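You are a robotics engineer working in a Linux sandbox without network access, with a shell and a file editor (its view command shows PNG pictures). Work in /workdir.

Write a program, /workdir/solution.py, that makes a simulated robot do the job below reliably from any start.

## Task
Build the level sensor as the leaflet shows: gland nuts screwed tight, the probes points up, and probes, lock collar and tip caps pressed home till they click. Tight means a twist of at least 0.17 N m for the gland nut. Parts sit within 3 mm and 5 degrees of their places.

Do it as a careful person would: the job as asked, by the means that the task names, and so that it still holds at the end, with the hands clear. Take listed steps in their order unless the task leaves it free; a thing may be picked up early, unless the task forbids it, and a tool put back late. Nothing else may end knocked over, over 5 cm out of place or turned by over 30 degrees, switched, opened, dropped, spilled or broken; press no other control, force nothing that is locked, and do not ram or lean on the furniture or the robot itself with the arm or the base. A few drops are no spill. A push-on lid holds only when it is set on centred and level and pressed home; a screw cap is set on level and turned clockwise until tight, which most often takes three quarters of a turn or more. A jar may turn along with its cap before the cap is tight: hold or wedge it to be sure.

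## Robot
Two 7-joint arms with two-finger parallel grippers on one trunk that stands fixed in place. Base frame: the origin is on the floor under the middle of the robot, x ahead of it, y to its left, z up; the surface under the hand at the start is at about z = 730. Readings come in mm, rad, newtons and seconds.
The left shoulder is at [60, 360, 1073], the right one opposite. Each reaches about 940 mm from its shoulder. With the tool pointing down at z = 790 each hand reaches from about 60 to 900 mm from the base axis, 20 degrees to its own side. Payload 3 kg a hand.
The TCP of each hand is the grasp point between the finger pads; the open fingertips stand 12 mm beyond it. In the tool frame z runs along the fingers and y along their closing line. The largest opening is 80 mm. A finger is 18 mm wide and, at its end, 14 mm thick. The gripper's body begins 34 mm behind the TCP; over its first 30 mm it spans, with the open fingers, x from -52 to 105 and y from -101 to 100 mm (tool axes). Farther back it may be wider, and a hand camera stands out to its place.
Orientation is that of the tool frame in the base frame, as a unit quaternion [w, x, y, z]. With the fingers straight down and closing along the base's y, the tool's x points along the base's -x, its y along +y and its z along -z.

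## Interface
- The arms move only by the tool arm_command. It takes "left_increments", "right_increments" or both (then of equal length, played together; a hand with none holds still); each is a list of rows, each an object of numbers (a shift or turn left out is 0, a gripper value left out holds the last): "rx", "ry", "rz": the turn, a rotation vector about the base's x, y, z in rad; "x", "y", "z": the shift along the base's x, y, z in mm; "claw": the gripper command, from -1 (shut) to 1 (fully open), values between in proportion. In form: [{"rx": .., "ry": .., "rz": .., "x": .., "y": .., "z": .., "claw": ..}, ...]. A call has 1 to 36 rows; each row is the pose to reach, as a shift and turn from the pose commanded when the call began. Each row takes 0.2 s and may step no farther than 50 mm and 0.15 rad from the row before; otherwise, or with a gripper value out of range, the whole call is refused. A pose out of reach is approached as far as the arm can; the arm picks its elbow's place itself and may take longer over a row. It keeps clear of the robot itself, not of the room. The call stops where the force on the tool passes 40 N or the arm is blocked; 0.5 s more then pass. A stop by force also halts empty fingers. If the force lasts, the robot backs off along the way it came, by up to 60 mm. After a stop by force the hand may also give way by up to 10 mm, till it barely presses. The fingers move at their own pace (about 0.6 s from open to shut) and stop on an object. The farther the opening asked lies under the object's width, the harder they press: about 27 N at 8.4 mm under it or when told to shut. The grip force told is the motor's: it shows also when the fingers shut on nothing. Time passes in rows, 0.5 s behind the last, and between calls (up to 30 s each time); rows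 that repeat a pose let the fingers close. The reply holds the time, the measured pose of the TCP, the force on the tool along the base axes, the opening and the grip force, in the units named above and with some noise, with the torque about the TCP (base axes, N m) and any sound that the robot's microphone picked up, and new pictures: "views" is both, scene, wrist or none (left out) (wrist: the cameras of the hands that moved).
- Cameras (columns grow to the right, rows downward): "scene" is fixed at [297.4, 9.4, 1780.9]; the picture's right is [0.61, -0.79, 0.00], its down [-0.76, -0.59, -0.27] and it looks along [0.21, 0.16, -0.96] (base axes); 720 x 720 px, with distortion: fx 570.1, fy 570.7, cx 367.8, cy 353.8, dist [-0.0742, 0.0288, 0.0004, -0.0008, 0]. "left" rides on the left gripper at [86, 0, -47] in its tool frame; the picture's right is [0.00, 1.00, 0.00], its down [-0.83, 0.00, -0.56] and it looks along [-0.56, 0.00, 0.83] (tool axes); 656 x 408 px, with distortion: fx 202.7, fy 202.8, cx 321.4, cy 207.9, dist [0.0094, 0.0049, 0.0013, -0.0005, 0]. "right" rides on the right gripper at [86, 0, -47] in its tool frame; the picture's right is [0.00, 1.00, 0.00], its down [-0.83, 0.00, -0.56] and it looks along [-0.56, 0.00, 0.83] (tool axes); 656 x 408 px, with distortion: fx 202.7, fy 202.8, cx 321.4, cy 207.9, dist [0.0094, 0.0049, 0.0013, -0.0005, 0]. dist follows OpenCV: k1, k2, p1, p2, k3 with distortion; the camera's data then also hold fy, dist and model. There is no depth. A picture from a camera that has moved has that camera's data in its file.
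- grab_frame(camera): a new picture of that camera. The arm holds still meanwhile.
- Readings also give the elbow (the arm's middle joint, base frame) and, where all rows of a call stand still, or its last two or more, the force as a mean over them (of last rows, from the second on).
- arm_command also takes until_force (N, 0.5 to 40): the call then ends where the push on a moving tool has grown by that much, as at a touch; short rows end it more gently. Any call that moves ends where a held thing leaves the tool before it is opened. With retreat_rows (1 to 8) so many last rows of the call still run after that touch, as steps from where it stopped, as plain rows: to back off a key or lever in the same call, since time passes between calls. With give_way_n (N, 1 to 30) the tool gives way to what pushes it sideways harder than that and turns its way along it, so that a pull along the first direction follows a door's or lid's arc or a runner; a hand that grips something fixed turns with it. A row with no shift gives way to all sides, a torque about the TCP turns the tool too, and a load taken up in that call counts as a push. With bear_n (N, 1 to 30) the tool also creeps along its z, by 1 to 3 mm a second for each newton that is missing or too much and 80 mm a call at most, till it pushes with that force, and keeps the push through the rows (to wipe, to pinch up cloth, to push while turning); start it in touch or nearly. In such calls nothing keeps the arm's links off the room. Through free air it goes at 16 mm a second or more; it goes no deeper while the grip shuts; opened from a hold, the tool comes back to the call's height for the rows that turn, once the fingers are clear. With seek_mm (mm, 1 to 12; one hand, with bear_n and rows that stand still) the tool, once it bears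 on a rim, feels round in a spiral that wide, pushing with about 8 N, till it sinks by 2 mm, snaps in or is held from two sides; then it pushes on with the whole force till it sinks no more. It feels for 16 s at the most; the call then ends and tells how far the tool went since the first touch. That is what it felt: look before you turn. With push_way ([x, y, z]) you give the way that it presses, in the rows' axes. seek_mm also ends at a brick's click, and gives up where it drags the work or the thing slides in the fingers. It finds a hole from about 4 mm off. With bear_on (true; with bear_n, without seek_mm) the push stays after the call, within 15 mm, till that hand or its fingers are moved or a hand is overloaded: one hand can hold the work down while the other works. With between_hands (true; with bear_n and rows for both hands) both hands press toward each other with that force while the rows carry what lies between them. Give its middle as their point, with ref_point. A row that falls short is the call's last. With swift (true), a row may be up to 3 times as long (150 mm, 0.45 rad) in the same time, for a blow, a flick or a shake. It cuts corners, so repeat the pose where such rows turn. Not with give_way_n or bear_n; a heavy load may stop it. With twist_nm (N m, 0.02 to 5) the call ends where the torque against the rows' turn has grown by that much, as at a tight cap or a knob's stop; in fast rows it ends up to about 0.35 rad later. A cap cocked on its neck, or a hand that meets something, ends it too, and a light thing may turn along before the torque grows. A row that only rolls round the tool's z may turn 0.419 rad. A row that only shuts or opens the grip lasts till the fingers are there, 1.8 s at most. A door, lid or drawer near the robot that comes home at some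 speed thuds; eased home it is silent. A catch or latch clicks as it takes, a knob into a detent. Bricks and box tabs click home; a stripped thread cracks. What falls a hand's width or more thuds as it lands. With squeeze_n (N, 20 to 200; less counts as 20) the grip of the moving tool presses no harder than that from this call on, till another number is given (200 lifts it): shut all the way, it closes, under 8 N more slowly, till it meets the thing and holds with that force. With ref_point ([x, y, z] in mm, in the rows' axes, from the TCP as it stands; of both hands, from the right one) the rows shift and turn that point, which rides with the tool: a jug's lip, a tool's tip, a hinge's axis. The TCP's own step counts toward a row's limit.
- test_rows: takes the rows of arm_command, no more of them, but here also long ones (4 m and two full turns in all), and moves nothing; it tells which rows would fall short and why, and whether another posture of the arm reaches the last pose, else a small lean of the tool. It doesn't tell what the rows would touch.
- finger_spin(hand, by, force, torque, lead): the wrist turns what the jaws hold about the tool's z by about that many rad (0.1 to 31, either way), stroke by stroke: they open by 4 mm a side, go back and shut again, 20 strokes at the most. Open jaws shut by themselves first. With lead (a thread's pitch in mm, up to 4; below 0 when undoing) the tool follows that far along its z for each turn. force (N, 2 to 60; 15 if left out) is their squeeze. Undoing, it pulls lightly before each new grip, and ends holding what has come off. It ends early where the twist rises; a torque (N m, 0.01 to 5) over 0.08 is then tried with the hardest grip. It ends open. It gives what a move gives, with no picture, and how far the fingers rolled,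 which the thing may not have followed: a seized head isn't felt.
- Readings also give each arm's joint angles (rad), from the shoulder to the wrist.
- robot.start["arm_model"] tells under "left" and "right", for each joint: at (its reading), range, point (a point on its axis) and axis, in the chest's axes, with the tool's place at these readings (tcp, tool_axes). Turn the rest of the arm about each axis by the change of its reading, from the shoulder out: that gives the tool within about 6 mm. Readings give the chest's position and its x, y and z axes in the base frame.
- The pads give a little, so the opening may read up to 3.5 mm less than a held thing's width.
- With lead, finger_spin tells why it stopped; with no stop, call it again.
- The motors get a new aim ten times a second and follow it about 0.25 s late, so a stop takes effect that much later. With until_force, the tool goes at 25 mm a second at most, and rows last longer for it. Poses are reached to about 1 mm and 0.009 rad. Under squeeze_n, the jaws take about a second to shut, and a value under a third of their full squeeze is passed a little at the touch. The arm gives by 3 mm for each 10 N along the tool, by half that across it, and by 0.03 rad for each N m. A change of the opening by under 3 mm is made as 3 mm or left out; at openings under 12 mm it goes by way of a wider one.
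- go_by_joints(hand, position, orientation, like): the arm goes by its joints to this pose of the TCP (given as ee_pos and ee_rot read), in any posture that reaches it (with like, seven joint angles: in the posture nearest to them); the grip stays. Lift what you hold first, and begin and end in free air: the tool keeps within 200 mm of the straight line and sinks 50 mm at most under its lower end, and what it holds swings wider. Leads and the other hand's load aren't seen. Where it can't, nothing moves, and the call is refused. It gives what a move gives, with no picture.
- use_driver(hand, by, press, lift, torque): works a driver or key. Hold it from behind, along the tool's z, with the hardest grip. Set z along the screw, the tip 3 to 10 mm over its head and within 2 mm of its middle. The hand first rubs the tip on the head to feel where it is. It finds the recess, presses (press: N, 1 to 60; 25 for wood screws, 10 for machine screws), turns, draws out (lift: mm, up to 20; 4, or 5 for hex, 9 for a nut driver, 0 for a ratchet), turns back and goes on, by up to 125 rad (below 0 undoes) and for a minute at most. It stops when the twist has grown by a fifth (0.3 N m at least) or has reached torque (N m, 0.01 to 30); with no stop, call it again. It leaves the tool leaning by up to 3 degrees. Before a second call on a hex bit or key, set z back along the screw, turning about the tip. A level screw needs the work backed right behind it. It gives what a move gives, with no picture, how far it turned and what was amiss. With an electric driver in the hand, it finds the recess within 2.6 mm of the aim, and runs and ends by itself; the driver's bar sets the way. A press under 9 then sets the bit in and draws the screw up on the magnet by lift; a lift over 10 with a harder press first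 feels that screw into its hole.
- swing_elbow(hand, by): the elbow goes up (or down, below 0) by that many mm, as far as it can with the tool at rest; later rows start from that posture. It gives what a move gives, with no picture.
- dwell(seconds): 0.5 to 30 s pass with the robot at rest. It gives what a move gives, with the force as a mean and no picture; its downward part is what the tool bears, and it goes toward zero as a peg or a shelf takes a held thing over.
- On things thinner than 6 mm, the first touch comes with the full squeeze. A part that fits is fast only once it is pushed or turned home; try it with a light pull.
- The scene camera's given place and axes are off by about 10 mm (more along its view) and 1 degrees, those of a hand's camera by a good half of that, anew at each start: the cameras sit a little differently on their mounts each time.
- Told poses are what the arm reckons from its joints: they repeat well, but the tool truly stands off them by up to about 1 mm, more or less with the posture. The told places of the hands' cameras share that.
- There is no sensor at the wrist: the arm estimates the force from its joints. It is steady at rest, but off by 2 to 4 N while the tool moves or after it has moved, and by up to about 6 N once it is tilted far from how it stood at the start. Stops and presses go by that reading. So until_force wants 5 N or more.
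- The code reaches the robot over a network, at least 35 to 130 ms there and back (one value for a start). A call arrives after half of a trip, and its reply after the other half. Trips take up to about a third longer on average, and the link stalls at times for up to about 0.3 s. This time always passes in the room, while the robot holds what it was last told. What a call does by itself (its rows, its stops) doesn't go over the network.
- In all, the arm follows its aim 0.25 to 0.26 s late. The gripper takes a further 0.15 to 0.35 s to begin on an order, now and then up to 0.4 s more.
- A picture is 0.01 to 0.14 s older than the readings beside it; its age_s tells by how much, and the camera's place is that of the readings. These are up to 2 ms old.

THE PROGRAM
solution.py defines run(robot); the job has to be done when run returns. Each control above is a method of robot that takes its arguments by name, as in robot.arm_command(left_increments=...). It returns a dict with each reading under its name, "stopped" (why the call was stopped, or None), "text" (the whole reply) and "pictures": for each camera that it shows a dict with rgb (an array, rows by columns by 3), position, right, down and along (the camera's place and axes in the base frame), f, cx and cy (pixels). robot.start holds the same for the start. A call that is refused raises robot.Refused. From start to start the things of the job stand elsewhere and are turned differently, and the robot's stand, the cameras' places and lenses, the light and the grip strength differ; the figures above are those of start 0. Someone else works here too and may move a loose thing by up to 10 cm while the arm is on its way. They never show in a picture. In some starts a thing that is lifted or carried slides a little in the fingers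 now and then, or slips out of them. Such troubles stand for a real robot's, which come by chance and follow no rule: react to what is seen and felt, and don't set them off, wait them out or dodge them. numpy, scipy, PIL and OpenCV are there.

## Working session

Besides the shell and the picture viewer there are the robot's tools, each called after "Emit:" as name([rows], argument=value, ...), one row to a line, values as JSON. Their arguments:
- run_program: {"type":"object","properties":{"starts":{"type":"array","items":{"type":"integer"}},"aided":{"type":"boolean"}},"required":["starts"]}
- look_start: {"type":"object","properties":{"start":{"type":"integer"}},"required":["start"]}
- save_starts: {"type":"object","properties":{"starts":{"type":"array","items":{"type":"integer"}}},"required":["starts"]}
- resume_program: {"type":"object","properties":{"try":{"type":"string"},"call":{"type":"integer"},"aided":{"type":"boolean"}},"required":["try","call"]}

Start 0 reads:
time_s: 0.0
left_ee_pos: [472.0, 249.1, 1000.6]
left_ee_rot: [-0.001, 0.001, 1.0, -0.001]
left_ft_force: [0.0, 0.0, 0.0]
left_torque: [0.0, 0.0, 0.0]
left_finger_gap: 80.1
left_gripper_force: 0.0
left_joint angles: [0.134, -0.269, 0.127, 2.56, 0.047, 0.85, 0.225]
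left_elbow: [53.1, 350.0, 1398.9]
right_ee_pos: [577.8, -170.9, 1089.2]
right_ee_rot: [0.0, 0.0, 1.0, 0.0]
right_ft_force: [0.0, 0.0, 0.0]
right_torque: [0.0, 0.0, 0.0]
right_finger_gap: 80.1
right_gripper_force: 0.0
right_joint angles: [0.209, -0.002, 0.14, 2.025, 0.0, 1.121, 0.349]
right_elbow: [136.9, -331.8, 1388.9]
chest position: [0.1, -0.1, 1073.0]
chest axes: [[1.0, 0.0, 0.0], [0.0, 1.0, 0.0], [0.0, 0.0, 1.0]]
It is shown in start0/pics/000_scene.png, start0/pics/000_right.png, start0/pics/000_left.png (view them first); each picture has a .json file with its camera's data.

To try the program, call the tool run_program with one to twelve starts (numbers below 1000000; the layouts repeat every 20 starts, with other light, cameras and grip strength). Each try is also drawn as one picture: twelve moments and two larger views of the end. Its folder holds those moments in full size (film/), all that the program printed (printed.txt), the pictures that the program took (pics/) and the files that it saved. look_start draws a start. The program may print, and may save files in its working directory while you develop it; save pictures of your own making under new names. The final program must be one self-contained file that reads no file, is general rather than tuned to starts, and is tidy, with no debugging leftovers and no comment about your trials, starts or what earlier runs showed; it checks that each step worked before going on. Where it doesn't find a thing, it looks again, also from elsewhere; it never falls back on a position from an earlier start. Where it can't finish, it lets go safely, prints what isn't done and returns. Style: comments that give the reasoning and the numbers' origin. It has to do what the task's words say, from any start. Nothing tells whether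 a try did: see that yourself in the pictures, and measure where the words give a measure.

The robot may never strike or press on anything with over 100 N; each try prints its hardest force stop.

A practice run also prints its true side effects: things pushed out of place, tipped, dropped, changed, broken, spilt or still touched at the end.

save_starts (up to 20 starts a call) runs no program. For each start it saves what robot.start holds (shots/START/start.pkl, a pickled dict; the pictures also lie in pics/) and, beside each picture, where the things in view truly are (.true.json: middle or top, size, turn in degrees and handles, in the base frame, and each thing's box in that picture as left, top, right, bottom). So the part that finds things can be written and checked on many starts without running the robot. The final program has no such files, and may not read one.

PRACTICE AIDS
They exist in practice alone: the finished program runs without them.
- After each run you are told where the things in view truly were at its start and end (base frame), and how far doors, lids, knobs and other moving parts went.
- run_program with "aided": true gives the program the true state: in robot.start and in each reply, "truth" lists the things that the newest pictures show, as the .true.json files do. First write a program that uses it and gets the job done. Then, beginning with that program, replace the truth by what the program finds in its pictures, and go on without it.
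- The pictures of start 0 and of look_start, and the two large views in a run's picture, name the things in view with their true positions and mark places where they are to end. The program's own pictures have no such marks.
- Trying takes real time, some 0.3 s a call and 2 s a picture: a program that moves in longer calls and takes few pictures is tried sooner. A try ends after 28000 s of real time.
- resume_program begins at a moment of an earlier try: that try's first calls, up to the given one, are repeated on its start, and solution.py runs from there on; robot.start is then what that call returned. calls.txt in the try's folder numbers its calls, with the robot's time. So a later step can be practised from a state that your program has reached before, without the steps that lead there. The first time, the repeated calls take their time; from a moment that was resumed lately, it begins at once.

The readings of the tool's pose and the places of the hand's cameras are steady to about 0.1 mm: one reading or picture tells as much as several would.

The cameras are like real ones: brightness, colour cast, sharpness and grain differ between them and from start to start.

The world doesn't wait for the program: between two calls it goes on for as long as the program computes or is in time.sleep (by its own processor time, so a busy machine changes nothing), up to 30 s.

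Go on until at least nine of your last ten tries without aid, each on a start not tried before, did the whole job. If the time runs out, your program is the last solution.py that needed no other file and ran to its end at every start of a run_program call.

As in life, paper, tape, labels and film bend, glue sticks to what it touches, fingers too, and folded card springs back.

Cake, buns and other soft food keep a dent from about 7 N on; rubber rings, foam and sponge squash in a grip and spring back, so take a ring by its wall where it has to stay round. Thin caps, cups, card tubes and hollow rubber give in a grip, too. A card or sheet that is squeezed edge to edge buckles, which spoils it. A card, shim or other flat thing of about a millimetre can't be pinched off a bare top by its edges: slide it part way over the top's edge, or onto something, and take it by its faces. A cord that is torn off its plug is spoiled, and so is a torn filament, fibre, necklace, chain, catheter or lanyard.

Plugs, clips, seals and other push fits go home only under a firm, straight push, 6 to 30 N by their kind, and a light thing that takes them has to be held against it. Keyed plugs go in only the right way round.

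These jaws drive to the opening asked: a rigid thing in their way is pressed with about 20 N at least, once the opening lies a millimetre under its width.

```bash
cd /workdir; ls -laR . | head -50; cat start0/pics/*.json; nproc; free -g
```

```text
.:
total 16
drwxr-xr-x  4 agent agent 4096 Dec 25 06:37 .
drwxr-xr-x 22 root  root  4096 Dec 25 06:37 ..
drwxr-xr-x  2 agent agent 4096 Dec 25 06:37 pics
drwxr-xr-x  3 agent agent 4096 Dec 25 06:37 start0

./pics:
total 8
drwxr-xr-x 2 agent agent 4096 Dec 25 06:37 .
drwxr-xr-x 4 agent agent 4096 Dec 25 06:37 ..

./start0:
total 12
drwxr-xr-x 3 agent agent 4096 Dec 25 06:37 .
drwxr-xr-x 4 agent agent 4096 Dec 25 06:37 ..
drwxr-xr-x 2 agent agent 4096 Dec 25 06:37 pics

./start0/pics:
total 1412
drwxr-xr-x 2 agent agent   4096 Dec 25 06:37 .
drwxr-xr-x 3 agent agent   4096 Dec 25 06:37 ..
-rw-r--r-- 1 agent agent    270 Jan  1  1970 000_left.json
-rw-r--r-- 1 agent agent 410547 Jan  1  1970 000_left.png
-rw-r--r-- 1 agent agent    274 Jan  1  1970 000_right.json
-rw-r--r-- 1 agent agent 373072 Jan  1  1970 000_right.png
-rw-r--r-- 1 agent agent    271 Jan  1  1970 000_scene.json
-rw-r--r-- 1 agent agent 632394 Jan  1  1970 000_scene.png
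{"position": [386.5, 249.1, 1048.3], "right": [0.0008, 1.0, -0.0025], "down": [0.8279, 0.0007, 0.561], "along": [0.561, -0.0025, -0.8279], "f": 202.7, "cx": 321.4, "cy": 207.9, "fy": 202.8, "dist": [0.0094, 0.0049, 0.0013, -0.0005, 0], "model": "radial", "age_s": 0.107}{"position": [492.1, -171.0, 1136.7], "right": [-0.0005, 1.0, -0.0007], "down": [0.8273, 0.0008, 0.5618], "along": [0.5618, -0.0004, -0.8273], "f": 202.7, "cx": 321.4, "cy": 207.9, "fy": 202.8, "dist": [0.0094, 0.0049, 0.0013, -0.0005, 0], "model": "radial", "age_s": 0.117}{"position": [297.4, 9.4, 1780.9], "right": [0.6096, -0.7927, 0.0], "down": [-0.7632, -0.587, -0.2699], "along": [0.214, 0.1646, -0.9629], "f": 570.1, "cx": 367.8, "cy": 353.8, "fy": 570.7, "dist": [-0.0742, 0.0288, 0.0004, -0.0008, 0], "model": "radial", "age_s": 0.122}2
               total        used        free      shared  buff/cache   available
Mem:               3           0           3           0           0           3
Swap:              0           0           0
```

View /workdir/start0/pics/000_scene.png

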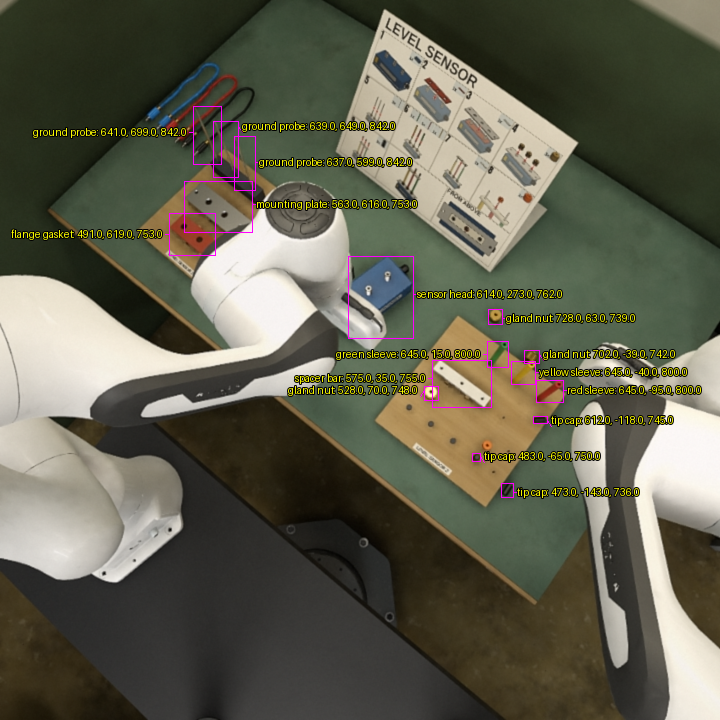

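View /workdir/start0/pics/000_right.png

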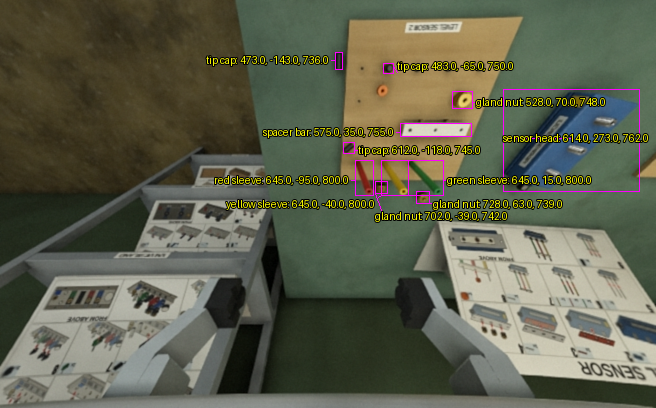

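View /workdir/start0/pics/000_left.png

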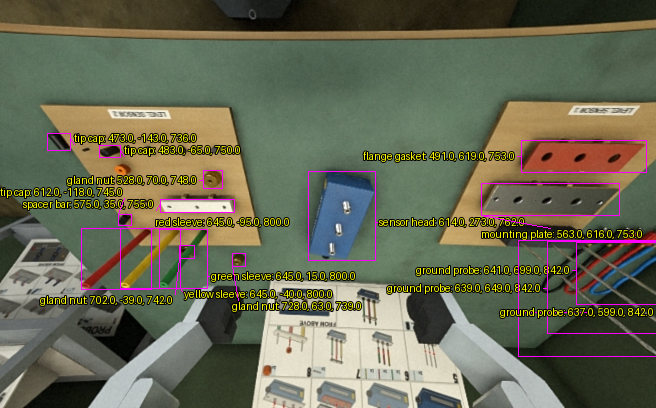

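Emit:
save_starts(starts=[0,1,2,3,4,5,6,7,8,9,10,11,12,13,14,15,16,17,18,19])

```text
shots/0: start.pkl, pics/000_scene.true.json, pics/000_right.true.json, pics/000_left.true.json
shots/1: start.pkl, pics/000_scene.true.json, pics/000_right.true.json, pics/000_left.true.json
shots/2: start.pkl, pics/000_scene.true.json, pics/000_right.true.json, pics/000_left.true.json
shots/3: start.pkl, pics/000_scene.true.json, pics/000_right.true.json, pics/000_left.true.json
shots/4: start.pkl, pics/000_scene.true.json, pics/000_right.true.json, pics/000_left.true.json
shots/5: start.pkl, pics/000_scene.true.json, pics/000_right.true.json, pics/000_left.true.json
shots/6: start.pkl, pics/000_scene.true.json, pics/000_right.true.json, pics/000_left.true.json
shots/7: start.pkl, pics/000_scene.true.json, pics/000_right.true.json, pics/000_left.true.json
shots/8: start.pkl, pics/000_scene.true.json, pics/000_right.true.json, pics/000_left.true.json
shots/9: start.pkl, pics/000_scene.true.json, pics/000_right.true.json, pics/000_left.true.json
shots/10: start.pkl, pics/000_scene.true.json, pics/000_right.true.json, pics/000_left.true.json
shots/11: start.pkl, pics/000_scene.true.json, pics/000_right.true.json, pics/000_left.true.json
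shots/12: start.pkl, pics/000_scene.true.json, pics/000_right.true.json, pics/000_left.true.json
shots/13: start.pkl, pics/000_scene.true.json, pics/000_right.true.json, pics/000_left.true.json
shots/14: start.pkl, pics/000_scene.true.json, pics/000_right.true.json, pics/000_left.true.json
shots/15: start.pkl, pics/000_scene.true.json, pics/000_right.true.json, pics/000_left.true.json
shots/16: start.pkl, pics/000_scene.true.json, pics/000_right.true.json, pics/000_left.true.json
shots/17: start.pkl, pics/000_scene.true.json, pics/000_right.true.json, pics/000_left.true.json
shots/18: start.pkl, pics/000_scene.true.json, pics/000_right.true.json, pics/000_left.true.json
shots/19: start.pkl, pics/000_scene.true.json, pics/000_right.true.json, pics/000_left.true.json
```

Emit:
look_start(start=1)

```text
time_s: 0.0
left_ee_pos: [535.3, 221.5, 1070.3]
left_ee_rot: [0.0, 0.0, 1.0, 0.0]
left_ft_force: [0.0, 0.0, 0.0]
left_torque: [0.0, 0.0, 0.0]
left_finger_gap: 80.0
left_gripper_force: 0.0
left_joint angles: [0.162, -0.155, 0.117, 2.248, 0.021, 1.047, 0.269]
left_elbow: [89.9, 344.9, 1398.3]
right_ee_pos: [571.9, -174.8, 1068.8]
right_ee_rot: [0.0, 0.0, 1.0, 0.0]
right_ft_force: [0.0, 0.0, 0.0]
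right_torque: [0.0, 0.0, 0.0]
right_finger_gap: 80.0
right_gripper_force: 0.0
right_joint angles: [0.204, -0.007, 0.143, 2.084, 0.002, 1.065, 0.347]
right_elbow: [135.1, -332.1, 1390.0]
chest position: [0.0, 0.0, 1072.9]
chest axes: [[1.0, 0.0, 0.0], [0.0, 1.0, 0.0], [0.0, 0.0, 1.0]]
pictures: runs/002_start1/pics/000_scene.png, runs/002_start1/pics/000_right.png, runs/002_start1/pics/000_left.png
```

```bash
cd /workdir; cat shots/0/pics/000_scene.true.json; echo; ls shots/0/pics runs/*; python3 -c "
import pickle
d=pickle.load(open('shots/0/start.pkl','rb'))
for k,v in d.items():
    if k!='pictures': print(k,':',v)
for k,v in d['pictures'].items(): print(k,{a:(b if a!='rgb' else b.shape) for a,b in v.items()})
"; python3 -c "import cv2,scipy,numpy;print(cv2.__version__,scipy.__version__,numpy.__version__)"; pip list 2>/dev/null
```

```text
{"time_s": 0.0, "things": [{"name": "sensor head", "centre": [614.0, 273.0, 762.0], "size": [175.0, 76.0, 64.0], "yaw": -13.0, "tilt": 0, "foot_top_z": [730.0, 794.0], "box": [348, 256, 413, 338]}, {"name": "flange gasket", "centre": [491.0, 619.0, 753.0], "size": [136.0, 40.0, 4.0], "yaw": -92.0, "tilt": 0, "foot_top_z": [751.0, 755.0], "box": [169, 213, 215, 255]}, {"name": "mounting plate", "centre": [563.0, 616.0, 753.0], "size": [184.0, 50.0, 5.0], "yaw": -92.0, "tilt": 0, "foot_top_z": [751.0, 756.0], "box": [184, 181, 252, 232]}, {"name": "yellow sleeve", "centre": [645.0, -40.0, 800.0], "size": [12.0, 12.0, 122.0], "yaw": -90.0, "tilt": 0, "foot_top_z": [739.0, 861.0], "box": [511, 361, 535, 384]}, {"name": "red sleeve", "centre": [645.0, -95.0, 800.0], "size": [12.0, 12.0, 122.0], "yaw": -90.0, "tilt": 0, "foot_top_z": [739.0, 861.0], "box": [536, 380, 563, 402]}, {"name": "green sleeve", "centre": [645.0, 15.0, 800.0], "size":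 [12.0, 12.0, 122.0], "yaw": -90.0, "tilt": 0, "foot_top_z": [739.0, 861.0], "box": [487, 341, 508, 367]}, {"name": "spacer bar", "centre": [575.0, 35.0, 755.0], "size": [116.0, 22.0, 9.0], "yaw": -90.0, "tilt": 0, "foot_top_z": [751.0, 760.0], "box": [432, 360, 491, 407]}, {"name": "gland nut", "centre": [528.0, 70.0, 748.0], "size": [24.0, 24.0, 18.0], "yaw": 132.0, "tilt": 0, "foot_top_z": [739.0, 757.0], "box": [424, 386, 438, 400]}, {"name": "ground probe", "centre": [641.0, 699.0, 842.0], "size": [4.0, 4.0, 199.0], "yaw": -92.0, "tilt": 0, "foot_top_z": [743.0, 942.0], "box": [193, 106, 221, 164]}, {"name": "tip cap", "centre": [483.0, -65.0, 750.0], "size": [12.0, 12.0, 22.0], "yaw": -90.0, "tilt": 0, "foot_top_z": [739.0, 761.0], "box": [472, 453, 480, 461]}, {"name": "gland nut", "centre": [728.0, 63.0, 739.0], "size": [24.0, 24.0, 18.0], "yaw": -113.0, "tilt": 0, "foot_top_z": [730.0, 748.0], "box": [488, 309, 502, 324]}, {"name": "ground probe", "centre": [639.0, 649.0, 842.0], "size": [4.0, 4.0, 199.0], "yaw": -92.0, "tilt": 0, "foot_top_z": [743.0, 942.0], "box": [213, 121, 238, 177]}, {"name": "tip cap", "centre": [473.0, -143.0, 736.0], "size": [12.0, 12.0, 22.0], "yaw": -89.0, "tilt": 88, "foot_top_z": [728.0, 744.0], "box": [501, 483, 513, 497]}, {"name": "gland nut", "centre": [702.0, -39.0, 742.0], "size": [24.0, 24.0, 18.0], "yaw": -87.0, "tilt": 90, "foot_top_z": [727.0, 756.0], "box": [524, 350, 539, 363]}, {"name": "ground probe", "centre": [637.0, 599.0, 842.0], "size": [4.0, 4.0, 199.0], "yaw": -92.0, "tilt": 0, "foot_top_z": [743.0, 942.0], "box": [234, 136, 255, 190]}, {"name": "tip cap", "centre": [612.0, -118.0, 745.0], "size": [12.0, 12.0, 22.0], "yaw": 35.0, "tilt": 90, "foot_top_z": [739.0, 751.0], "box": [533, 416, 547, 423]}]}
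runs/002_start1:
pics

shots/0/pics:
000_left.json
000_left.png
000_left.true.json
000_right.json
000_right.png
000_right.true.json
000_scene.json
000_scene.png
000_scene.true.json
stopped : None
text : time_s: 0.0
left_ee_pos: [472.0, 249.1, 1000.6]
left_ee_rot: [-0.001, 0.001, 1.0, -0.001]
left_ft_force: [0.0, 0.0, 0.0]
left_torque: [0.0, 0.0, 0.0]
left_finger_gap: 80.1
left_gripper_force: 0.0
left_joint angles: [0.134, -0.269, 0.127, 2.56, 0.047, 0.85, 0.225]
left_elbow: [53.1, 350.0, 1398.9]
right_ee_pos: [577.8, -170.9, 1089.2]
right_ee_rot: [0.0, 0.0, 1.0, 0.0]
right_ft_force: [0.0, 0.0, 0.0]
right_torque: [0.0, 0.0, 0.0]
right_finger_gap: 80.1
right_gripper_force: 0.0
right_joint angles: [0.209, -0.002, 0.14, 2.025, 0.0, 1.121, 0.349]
right_elbow: [136.9, -331.8, 1388.9]
chest position: [0.1, -0.1, 1073.0]
chest axes: [[1.0, 0.0, 0.0], [0.0, 1.0, 0.0], [0.0, 0.0, 1.0]]
time_s : 0.0
left_ee_pos : [472.0, 249.1, 1000.6]
left_ee_rot : [-0.001, 0.001, 1.0, -0.001]
left_ft_force : [0.0, 0.0, 0.0]
left_torque : [0.0, 0.0, 0.0]
left_finger_gap : 80.1
left_gripper_force : 0.0
left_joint angles : [0.134, -0.269, 0.127, 2.56, 0.047, 0.85, 0.225]
left_elbow : [53.1, 350.0, 1398.9]
right_ee_pos : [577.8, -170.9, 1089.2]
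right_ee_rot : [0.0, 0.0, 1.0, 0.0]
right_ft_force : [0.0, 0.0, 0.0]
right_torque : [0.0, 0.0, 0.0]
right_finger_gap : 80.1
right_gripper_force : 0.0
right_joint angles : [0.209, -0.002, 0.14, 2.025, 0.0, 1.121, 0.349]
right_elbow : [136.9, -331.8, 1388.9]
chest position : [0.1, -0.1, 1073.0]
chest axes : [[1.0, 0.0, 0.0], [0.0, 1.0, 0.0], [0.0, 0.0, 1.0]]
arm_model : {'left': {'at': [0.13456, -0.26913, 0.12828, 2.5597, 0.04747, 0.85015, 0.2255], 'range': [[-2.86234, 2.86234], [-1.72788, 1.72788], [-2.86234, 2.86234], [0.10472, 3.03687], [-2.86234, 2.86234], [-0.57596, 3.12414], [-3.64774, 2.07694]], 'point': [[60.0, 360.0, 0.0], [60.0, 360.0, 0.0], [-23.3, 371.3, 304.6], [53.5, 350.2, 326.4], [386.5, 269.0, 134.7], [386.5, 269.0, 134.7], [472.2, 249.1, 27.6]], 'axis': [[0.0, 0.0, -1.0], [0.1341, 0.991, 0.0], [0.2635, -0.0357, -0.964], [0.2551, 0.9663, 0.034], [-0.7314, 0.1699, 0.6604], [0.2248, 0.9744, -0.0017], [0.001, 0.0015, 1.0]], 'slides': [False, False, False, False, False, False, False], 'tcp': [472.1, 249.0, -72.4], 'tool_axes': [[-1.0, 0.0012, 0.001], [0.0012, 1.0, -0.0015], [-0.001, -0.0015, -1.0]]}, 'right': {'at': [0.20979, -0.00262, 0.14015, 2.02406, 0.00035, 1.12033, 0.34994], 'range': [[-2.86234, 2.86234], [-1.72788, 1.72788], [-2.86234, 2.86234], [0.10472, 3.03687], [-2.86234, 2.86234], [-0.57596, 3.12414], [-3.64774, 2.07694]], 'point': [[60.0, -360.0, 0.0], [60.0, -360.0, 0.0], [59.2, -360.2, 316.0], [136.7, -331.9, 316.2], [495.2, -201.0, 223.2], [495.2, -201.0, 223.2], [577.8, -170.9, 116.2]], 'axis': [[0.0, 0.0, 1.0], [-0.2083, 0.9781, 0.0], [-0.0025, -0.0005, 1.0], [-0.343, 0.9394, -0.0004], [0.8456, 0.3086, -0.4356], [-0.3428, 0.9394, 0.0], [-0.0002, -0.0001, -1.0]], 'slides': [False, False, False, False, False, False, False], 'tcp': [577.8, -170.9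, 16.2], 'tool_axes': [[-1.0, 0.0, 0.0002], [0.0, 1.0, -0.0001], [-0.0002, -0.0001, -1.0]]}}
scene {'position': array([ 297.4,    9.4, 1780.9]), 'right': array([ 0.6096, -0.7927,  0.    ]), 'down': array([-0.7632, -0.587 , -0.2699]), 'along': array([ 0.214 ,  0.1646, -0.9629]), 'f': 570.1, 'cx': 367.8, 'cy': 353.8, 'fy': 570.7, 'dist': array([-0.0742,  0.0288,  0.0004, -0.0008,  0.    ]), 'model': 'radial', 'age_s': 0.122, 'rgb': (720, 720, 3)}
right {'position': array([ 492.1, -171. , 1136.7]), 'right': array([-5.e-04,  1.e+00, -7.e-04]), 'down': array([8.273e-01, 8.000e-04, 5.618e-01]), 'along': array([ 5.618e-01, -4.000e-04, -8.273e-01]), 'f': 202.7, 'cx': 321.4, 'cy': 207.9, 'fy': 202.8, 'dist': array([ 0.0094,  0.0049,  0.0013, -0.0005,  0.    ]), 'model': 'radial', 'age_s': 0.117, 'rgb': (408, 656, 3)}
left {'position': array([ 386.5,  249.1, 1048.3]), 'right': array([ 8.0e-04,  1.0e+00, -2.5e-03]), 'down': array([8.279e-01, 7.000e-04, 5.610e-01]), 'along': array([ 0.561 , -0.0025, -0.8279]), 'f': 202.7, 'cx': 321.4, 'cy': 207.9, 'fy': 202.8, 'dist': array([ 0.0094,  0.0049,  0.0013, -0.0005,  0.    ]), 'model': 'radial', 'age_s': 0.107, 'rgb': (408, 656, 3)}
4.12.0 1.16.1 2.3.5
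```

View /workdir/runs/002_start1/pics/000_scene.png

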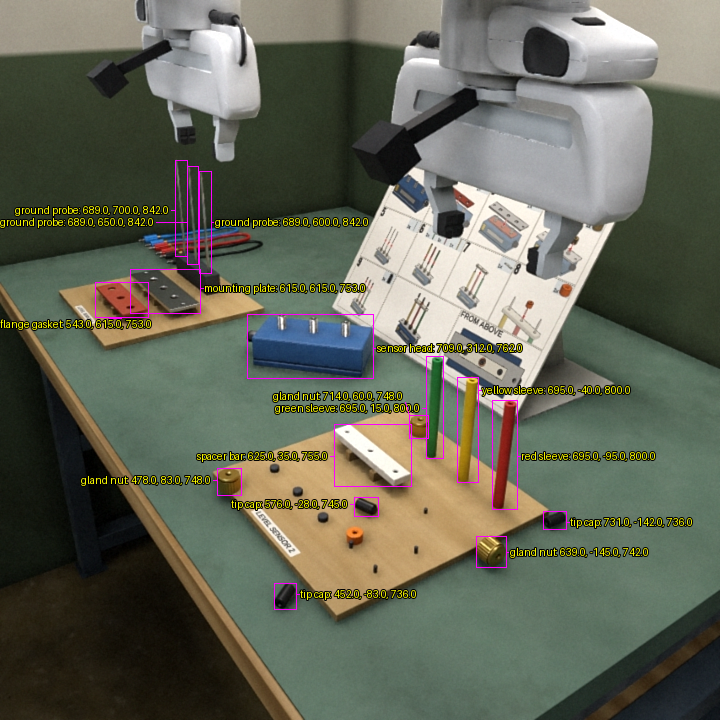

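```bash
cd /workdir; mkdir -p tmp; cat > tmp/sheet.py <<'E'
import pickle,numpy as np,cv2,json
from PIL import Image
for g in range(0,20,4):
    ims=[]
    for s in range(g,g+4):
        d=pickle.load(open(f'shots/{s}/start.pkl','rb'))
        ims.append(d['pictures']['scene']['rgb'])
    Image.fromarray(np.vstack([np.hstack(ims[:2]),np.hstack(ims[2:])])).save(f'tmp/sheet{g}.png')
for s in range(20):
    d=pickle.load(open(f'shots/{s}/start.pkl','rb'))
    print('---',s,d['pictures']['scene']['position'],d['pictures']['scene']['f'],d['pictures']['left']['f'],d['left_ee_pos'],d['right_ee_pos'])
    seen=set()
    out=[]
    for c in ['scene','left','right']:
        for t in json.load(open(f'shots/{s}/pics/000_{c}.true.json'))['things']:
            k=(t['name'],tuple(t['centre']))
            if k in seen: continue
            seen.add(k); out.append((t['name'],[int(x) for x in t['centre']],int(t['yaw']),t['tilt']))
    out.sort()
    print('; '.join(f'{a} {b} {c} {e}' for a,b,c,e in out))
E
python3 tmp/sheet.py
```

```text
--- 0 [ 297.4    9.4 1780.9] 570.1 202.7 [472.0, 249.1, 1000.6] [577.8, -170.9, 1089.2]
flange gasket [491, 619, 753] -92 0; gland nut [528, 70, 748] 132 0; gland nut [702, -39, 742] -87 90; gland nut [728, 63, 739] -113 0; green sleeve [645, 15, 800] -90 0; ground probe [637, 599, 842] -92 0; ground probe [639, 649, 842] -92 0; ground probe [641, 699, 842] -92 0; mounting plate [563, 616, 753] -92 0; red sleeve [645, -95, 800] -90 0; sensor head [614, 273, 762] -13 0; spacer bar [575, 35, 755] -90 0; tip cap [473, -143, 736] -89 88; tip cap [483, -65, 750] -90 0; tip cap [612, -118, 745] 35 90; yellow sleeve [645, -40, 800] -90 0
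--- 1 [ 216.1 -517.7 1229. ] 768.3 202.7 [535.3, 221.5, 1070.3] [571.9, -174.8, 1068.8]
flange gasket [543, 615, 753] -90 0; gland nut [478, 83, 748] 16 0; gland nut [639, -145, 742] -180 90; gland nut [714, 60, 748] 98 0; green sleeve [695, 15, 800] -90 0; ground probe [689, 600, 842] -90 1; ground probe [689, 650, 842] -90 0; ground probe [689, 700, 842] -90 1; mounting plate [615, 615, 753] -90 0; red sleeve [695, -95, 800] -90 0; sensor head [709, 312, 762] 133 0; spacer bar [625, 35, 755] -90 0; tip cap [452, -83, 736] 124 88; tip cap [576, -28, 745] 7 90; tip cap [731, -142, 736] -96 88; yellow sleeve [695, -40, 800] -90 0
--- 2 [ 106.1   30.5 2132.7] 876.9 202.7 [520.4, 218.6, 986.3] [588.7, -280.7, 1026.8]
flange gasket [493, 565, 753] -90 0; gland nut [491, 16, 748] -109 0; gland nut [657, 35, 748] 75 0; gland nut [700, -146, 742] 94 90; green sleeve [645, -35, 800] -90 0; ground probe [639, 550, 842] -90 1; ground probe [639, 600, 842] -90 1; ground probe [639, 650, 842] -90 1; mounting plate [565, 565, 753] -90 0; red sleeve [645, -145, 800] -90 0; sensor head [574, 221, 762] 107 0; spacer bar [575, -15, 755] -90 0; tip cap [465, -65, 745] 7 90; tip cap [521, -188, 740] -84 127; tip cap [527, -118, 745] -25 88; yellow sleeve [645, -90, 800] -90 0
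--- 3 [ 263.9   80.8 1858.3] 633.1 202.7 [507.1, 121.0, 1081.6] [451.3, -264.6, 1041.3]
flange gasket [493, 465, 753] -90 0; gland nut [485, -133, 748] -78 0; gland nut [599, -269, 748] -109 0; gland nut [710, -53, 739] 26 0; green sleeve [637, -132, 800] -87 0; ground probe [639, 550, 842] -90 0; ground probe [640, 450, 842] -90 0; ground probe [640, 500, 842] -90 0; mounting plate [565, 465, 753] -90 0; red sleeve [642, -241, 800] -87 0; sensor head [666, 179, 762] 1 0; spacer bar [566, -115, 755] -87 0; tip cap [395, -267, 736] -29 90; tip cap [406, -191, 736] 179 88; tip cap [673, -197, 745] 100 88; yellow sleeve [640, -186, 800] -87 0
--- 4 [  91.6 -735.9 1088.8] 701.1 202.7 [572.2, 38.3, 1069.8] [484.8, -351.8, 1066.0]
flange gasket [493, 415, 753] -90 0; gland nut [416, -162, 744] 76 33; gland nut [521, -56, 739] -13 0; gland nut [586, -311, 748] -85 0; green sleeve [645, -185, 800] -90 0; ground probe [639, 400, 842] -90 1; ground probe [639, 450, 842] -90 1; ground probe [639, 500, 842] -90 1; mounting plate [565, 415, 753] -90 0; red sleeve [645, -295, 800] -90 0; sensor head [625, 44, 762] 172 0; spacer bar [575, -165, 755] -90 0; tip cap [430, -249, 745] -107 90; tip cap [512, -260, 745] -56 90; tip cap [628, -343, 736] -87 90; yellow sleeve [645, -240, 800] -90 0
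--- 5 [ 134.3 -971.1 1144.1] 897.5 202.7 [630.9, 222.3, 1007.2] [471.1, -241.5, 1081.0]
flange gasket [543, 565, 753] -90 0; gland nut [487, -143, 748] -5 0; gland nut [575, 18, 748] 45 0; gland nut [759, 3, 739] 49 0; green sleeve [695, -35, 800] -90 0; ground probe [689, 550, 842] -90 1; ground probe [689, 600, 842] -90 1; ground probe [689, 650, 842] -90 1; mounting plate [615, 565, 753] -90 0; red sleeve [695, -145, 800] -90 0; sensor head [632, 216, 762] 162 0; spacer bar [625, -15, 755] -90 0; tip cap [486, -56, 745] 92 90; tip cap [533, -115, 750] -90 0; tip cap [634, -157, 745] -90 90; yellow sleeve [695, -90, 800] -90 0
--- 6 [-291.2 -390.7 1140.4] 709.8 202.7 [482.5, 51.5, 1019.4] [448.7, -278.7, 1022.2]
flange gasket [393, 465, 753] -90 0; gland nut [307, -91, 739] 115 0; gland nut [328, -252, 748] -90 0; gland nut [637, -41, 739] 3 0; green sleeve [545, -135, 800] -90 0; ground probe [539, 500, 842] -90 0; ground probe [540, 450, 842] -90 0; ground probe [540, 550, 842] -90 0; mounting plate [465, 465, 753] -90 0; red sleeve [545, -245, 800] -90 0; sensor head [410, 139, 762] 84 0; spacer bar [475, -115, 755] -90 0; tip cap [363, -220, 745] -149 90; tip cap [480, -269, 745] 59 90; tip cap [514, -157, 745] 95 90; yellow sleeve [545, -190, 800] -90 0
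--- 7 [ 118.  -620.6 1414.2] 686.8 202.7 [525.5, 229.7, 1072.4] [622.1, -288.5, 1050.9]
flange gasket [393, 565, 753] -90 0; gland nut [313, -38, 739] -74 0; gland nut [344, -160, 748] 103 0; gland nut [624, -5, 739] -14 0; green sleeve [545, -35, 800] -90 0; ground probe [539, 600, 842] -90 0; ground probe [540, 550, 842] -90 0; ground probe [540, 650, 842] -90 0; mounting plate [465, 565, 753] -90 0; red sleeve [545, -145, 800] -90 0; sensor head [510, 305, 762] 70 0; spacer bar [475, -15, 755] -90 0; tip cap [354, -90, 745] -95 90; tip cap [507, -167, 745] 19 90; tip cap [574, -148, 745] -175 90; yellow sleeve [545, -90, 800] -90 0
--- 8 [  30.5  641.7 1528.7] 698.1 202.7 [619.9, 259.9, 1064.9] [588.5, -147.3, 992.7]
flange gasket [593, 565, 753] -90 0; gland nut [514, -45, 743] -162 28; gland nut [562, 82, 743] 33 26; gland nut [623, 94, 739] -60 0; green sleeve [745, -35, 800] -90 0; ground probe [739, 550, 842] -90 1; ground probe [739, 600, 842] -90 0; ground probe [739, 650, 842] -90 1; mounting plate [665, 565, 753] -90 0; red sleeve [745, -145, 800] -90 0; sensor head [704, 288, 762] -144 0; spacer bar [675, -15, 755] -90 0; tip cap [556, -82, 745] -140 88; tip cap [628, -37, 745] 119 88; tip cap [806, -52, 736] 6 88; yellow sleeve [745, -90, 800] -90 0
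--- 9 [  56.2 -230.3 1639.7] 720.1 202.7 [585.8, 308.4, 1017.5] [600.3, -244.8, 1069.5]
flange gasket [435, 566, 753] -92 0; gland nut [374, 82, 742] -153 90; gland nut [376, -24, 748] 137 0; gland nut [508, -143, 748] 17 0; green sleeve [595, -35, 800] -90 0; ground probe [582, 547, 842] -92 0; ground probe [583, 597, 842] -92 0; ground probe [584, 647, 842] -92 0; mounting plate [507, 564, 753] -92 0; red sleeve [595, -145, 800] -90 0; sensor head [527, 227, 762] -152 0; spacer bar [525, -15, 755] -90 0; tip cap [456, -186, 736] -91 90; tip cap [489, -64, 745] 94 90; tip cap [564, -110, 745] 178 90; yellow sleeve [595, -90, 800] -90 0
--- 10 [ 146.   228.1 2117.8] 841.5 202.7 [528.8, 196.3, 1069.8] [506.7, -165.8, 1070.5]
flange gasket [449, 564, 753] -90 0; gland nut [398, -172, 748] -30 0; gland nut [418, 88, 739] -177 0; gland nut [463, 80, 744] 96 30; green sleeve [595, -35, 800] -90 0; ground probe [595, 549, 842] -90 1; ground probe [595, 599, 842] -90 1; ground probe [595, 649, 842] -90 1; mounting plate [521, 564, 753] -90 0; red sleeve [595, -145, 800] -90 0; sensor head [565, 301, 762] 53 0; spacer bar [525, -15, 755] -90 0; tip cap [481, -66, 745] -159 90; tip cap [548, -179, 745] -165 90; tip cap [627, -109, 745] 32 90; yellow sleeve [595, -90, 800] -90 0
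--- 11 [  80.4 -638.6 1132.4] 860.5 202.7 [673.3, 163.8, 1084.5] [469.7, -233.2, 1035.3]
flange gasket [493, 515, 753] -90 0; gland nut [446, -34, 748] 112 0; gland nut [506, -7, 748] -37 0; gland nut [695, -161, 744] -21 31; green sleeve [645, -85, 800] -90 0; ground probe [639, 500, 842] -90 1; ground probe [639, 550, 842] -90 1; ground probe [639, 600, 842] -90 1; mounting plate [565, 515, 753] -90 0; red sleeve [645, -195, 800] -90 0; sensor head [639, 162, 762] -38 0; spacer bar [575, -65, 755] -90 0; tip cap [384, -176, 736] 162 90; tip cap [535, -153, 745] -30 88; tip cap [622, -252, 736] 153 88; yellow sleeve [645, -140, 800] -90 0
--- 12 [ 144.1 -583.6 1107.4] 784.2 202.7 [463.6, 314.3, 1020.2] [553.8, -108.1, 1078.6]
flange gasket [443, 615, 753] -90 0; gland nut [402, 129, 744] 145 32; gland nut [452, 143, 739] -135 0; gland nut [644, -125, 744] -166 32; green sleeve [595, 15, 800] -90 0; ground probe [589, 650, 842] -90 0; ground probe [589, 700, 842] -90 0; ground probe [590, 600, 842] -90 0; mounting plate [515, 615, 753] -90 0; red sleeve [595, -95, 800] -90 0; sensor head [571, 372, 762] -57 0; spacer bar [525, 35, 755] -90 0; tip cap [387, -57, 745] -30 90; tip cap [496, -47, 745] -15 88; tip cap [645, -76, 736] 24 88; yellow sleeve [595, -40, 800] -90 0
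--- 13 [  19.3 -218.8 1630.5] 705.5 202.7 [560.1, 125.2, 1006.9] [479.9, -233.8, 1076.6]
flange gasket [393, 515, 753] -90 0; gland nut [339, -199, 748] 150 0; gland nut [421, -81, 748] 0 0; gland nut [434, -10, 748] 9 0; green sleeve [545, -85, 800] -90 0; ground probe [539, 500, 842] -90 1; ground probe [539, 550, 842] -90 1; ground probe [539, 600, 842] -90 1; mounting plate [465, 515, 753] -90 0; red sleeve [545, -195, 800] -90 0; sensor head [514, 194, 762] 3 0; spacer bar [475, -65, 755] -90 0; tip cap [415, -161, 745] 80 90; tip cap [443, -239, 740] -91 123; tip cap [604, -112, 736] -9 88; yellow sleeve [545, -140, 800] -90 0
--- 14 [ 149.6 -578.  1383.6] 824.4 202.7 [624.1, 133.6, 1053.4] [599.9, -305.3, 1044.6]
flange gasket [549, 471, 753] -92 0; gland nut [525, -97, 748] 25 0; gland nut [545, -18, 743] -140 26; gland nut [690, -292, 743] -15 26; green sleeve [695, -135, 800] -90 0; ground probe [695, 451, 842] -92 0; ground probe [697, 500, 842] -92 0; ground probe [699, 550, 842] -92 0; mounting plate [621, 468, 753] -92 0; red sleeve [695, -245, 800] -90 0; sensor head [699, 207, 762] -169 0; spacer bar [625, -115, 755] -90 0; tip cap [457, -204, 736] -176 90; tip cap [601, -192, 745] 17 90; tip cap [636, -278, 745] 108 88; yellow sleeve [695, -190, 800] -90 0
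--- 15 [ -62.4 -926.7 1159.4] 897.5 202.7 [522.3, 99.1, 996.9] [557.6, -303.1, 1066.9]
flange gasket [543, 465, 753] -90 0; gland nut [456, -41, 739] 98 0; gland nut [491, -173, 748] -15 0; gland nut [734, -134, 748] 23 0; green sleeve [695, -135, 800] -90 0; ground probe [689, 450, 842] -90 1; ground probe [689, 500, 842] -90 1; ground probe [689, 550, 842] -90 1; mounting plate [615, 465, 753] -90 0; red sleeve [695, -245, 800] -90 0; sensor head [648, 229, 762] 40 0; spacer bar [625, -115, 755] -90 0; tip cap [589, -217, 745] 17 90; tip cap [622, -235, 745] -56 90; tip cap [753, -208, 736] 13 90; yellow sleeve [695, -190, 800] -90 0
--- 16 [ 113.4  105.3 2090.1] 870.6 202.7 [585.2, 268.7, 1061.7] [499.3, -270.5, 1047.5]
flange gasket [543, 515, 753] -90 0; gland nut [558, -43, 748] 96 0; gland nut [719, -39, 748] -156 0; gland nut [727, -92, 748] 7 0; green sleeve [695, -85, 800] -90 0; ground probe [689, 500, 842] -90 1; ground probe [689, 550, 842] -90 1; ground probe [689, 600, 842] -90 1; mounting plate [615, 515, 753] -90 0; red sleeve [695, -195, 800] -90 0; sensor head [655, 261, 762] 45 0; spacer bar [625, -65, 755] -90 0; tip cap [527, -237, 736] -178 90; tip cap [541, -148, 745] 47 90; tip cap [624, -211, 745] 21 90; yellow sleeve [695, -140, 800] -90 0
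--- 17 [ 152.2  -51.9 2120. ] 881.8 202.7 [564.9, 227.2, 1036.0] [537.0, -287.9, 1069.1]
flange gasket [548, 575, 753] -95 0; gland nut [464, 4, 743] 21 28; gland nut [756, -69, 742] -96 90; gland nut [783, 42, 739] -159 0; green sleeve [695, -35, 800] -90 0; ground probe [693, 547, 842] -95 0; ground probe [697, 596, 842] -95 0; ground probe [702, 646, 842] -95 0; mounting plate [620, 569, 753] -95 0; red sleeve [695, -145, 800] -90 0; sensor head [608, 250, 762] -146 0; spacer bar [625, -15, 755] -90 0; tip cap [481, -74, 745] 100 90; tip cap [533, -115, 750] -90 0; tip cap [654, -197, 736] -110 88; yellow sleeve [695, -90, 800] -90 0
--- 18 [ 298.9 -678.2 1270.2] 743.3 202.7 [656.2, 194.5, 1023.5] [561.6, -269.2, 1092.1]
flange gasket [543, 515, 753] -90 0; gland nut [502, -94, 748] -70 0; gland nut [563, 15, 748] 119 0; gland nut [744, 14, 744] -176 33; green sleeve [695, -85, 800] -90 0; ground probe [689, 550, 842] -90 0; ground probe [690, 500, 842] -90 0; ground probe [690, 600, 842] -90 0; mounting plate [615, 515, 753] -90 0; red sleeve [695, -195, 800] -90 0; sensor head [625, 140, 762] 25 0; spacer bar [625, -65, 755] -90 0; tip cap [492, -214, 745] 10 88; tip cap [527, -152, 745] 168 88; tip cap [637, -239, 736] 97 90; yellow sleeve [695, -140, 800] -90 0
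--- 19 [ 249.6 -559.2 1218.8] 658.6 202.7 [479.8, 277.2, 1058.7] [596.9, -158.1, 1063.8]
flange gasket [485, 626, 753] -95 0; gland nut [464, 64, 748] -4 0; gland nut [505, -84, 748] 67 0; gland nut [720, 102, 739] 111 0; green sleeve [645, 15, 800] -90 0; ground probe [630, 597, 842] -95 0; ground probe [635, 646, 842] -95 0; ground probe [639, 696, 842] -95 0; mounting plate [557, 619, 753] -95 0; red sleeve [645, -95, 800] -90 0; sensor head [618, 357, 762] 166 0; spacer bar [575, 35, 755] -90 0; tip cap [437, -119, 745] -65 90; tip cap [547, -50, 745] -146 90; tip cap [557, -128, 745] 10 90; yellow sleeve [645, -40, 800] -90 0
```

View /workdir/tmp/sheet0.png

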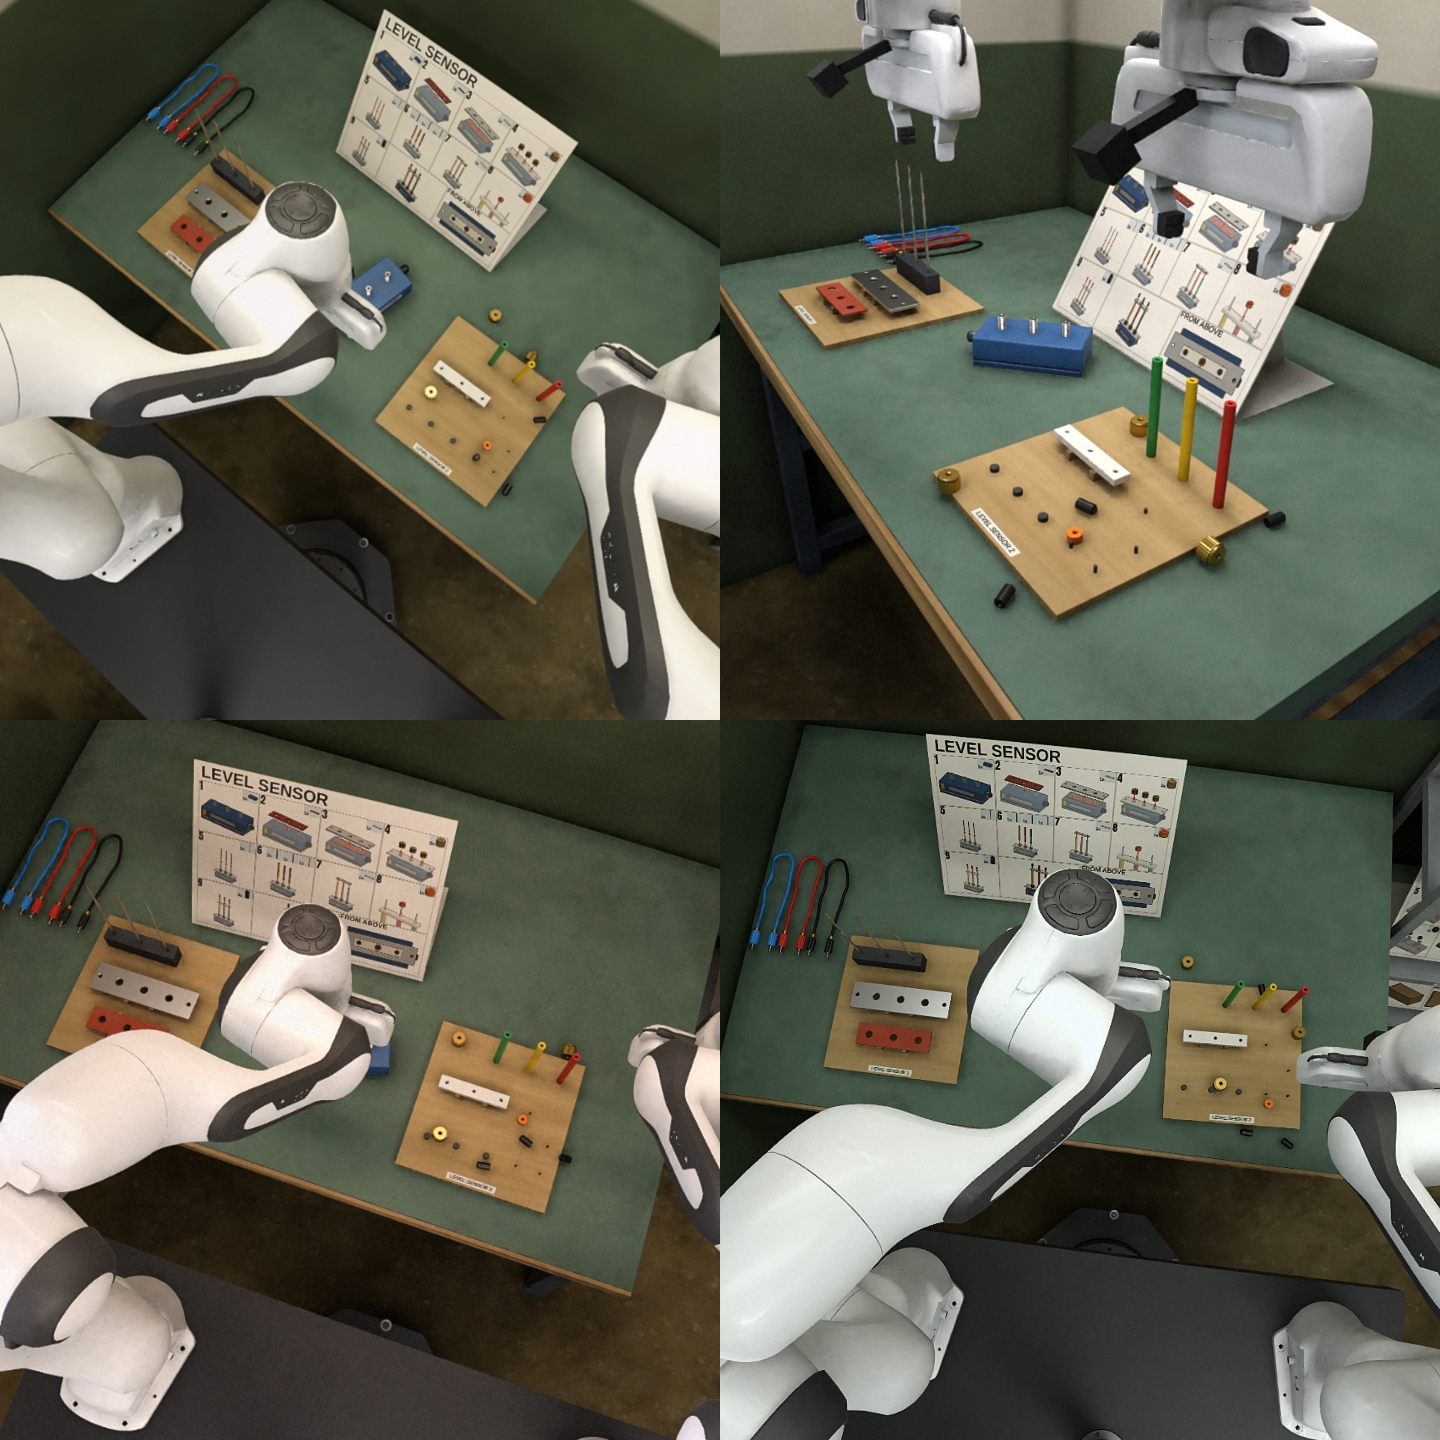

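```bash
cd /workdir; cat > tmp/geo.py <<'E'
import numpy as np,cv2,pickle,json
def K(p): return np.array([[p['f'],0,p['cx']],[0,p.get('fy',p['f']),p['cy']],[0,0,1.]])
def Rm(p): return np.array([p['right'],p['down'],p['along']],float)
def ray(p,uv):
    uv=np.array(uv,float).reshape(-1,1,2)
    n=cv2.undistortPoints(uv,K(p),np.array(p['dist'],float)).reshape(-1,2)
    return np.c_[n,np.ones(len(n))]@Rm(p)
def onz(p,uv,z):
    d=ray(p,uv);o=np.array(p['position'],float)
    return o+d*((z-o[2])/d[:,2])[:,None]
def proj(p,X):
    X=(np.array(X,float).reshape(-1,3)-np.array(p['position']))@Rm(p).T
    return cv2.projectPoints(X,np.zeros(3),np.zeros(3),K(p),np.array(p['dist'],float))[0].reshape(-1,2)
def start(s): return pickle.load(open(f'/workdir/shots/{s}/start.pkl','rb'))
E
cd tmp; python3 -c "
from geo import *
d=start(0);p=d['pictures']['scene']
print(onz(p,[(335,157),(491,270),(546,210),(48,211),(536,603)],730))
for z in (900,950,1000,1050): print(onz(p,[(385,10),(578,143)],z))
l=d['pictures']['left'];r=d['pictures']['right']
print(onz(r,[(438,224)],730))
"
```

```text
[[ 834.68829401  511.07199849  730.        ]
 [ 820.19922287   99.33679868  730.        ]
 [1004.68214008   83.95714603  730.        ]
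 [ 367.48138899  915.62342815  730.        ]
 [ 353.52097456 -315.93448796  730.        ]]
[[1076.99956681  565.40097498  900.        ]
 [1045.18530391   98.92405483  900.        ]]
[[1032.74939274  533.84228642  950.        ]
 [1002.74091159   93.84265769  950.        ]]
[[ 988.49921867  502.28359787 1000.        ]
 [ 960.29651927   88.76126055 1000.        ]]
[[ 944.24904459  470.72490931 1050.        ]
 [ 917.85212695   83.67986341 1050.        ]]
[[817.36647218 126.51631064 730.        ]]
```

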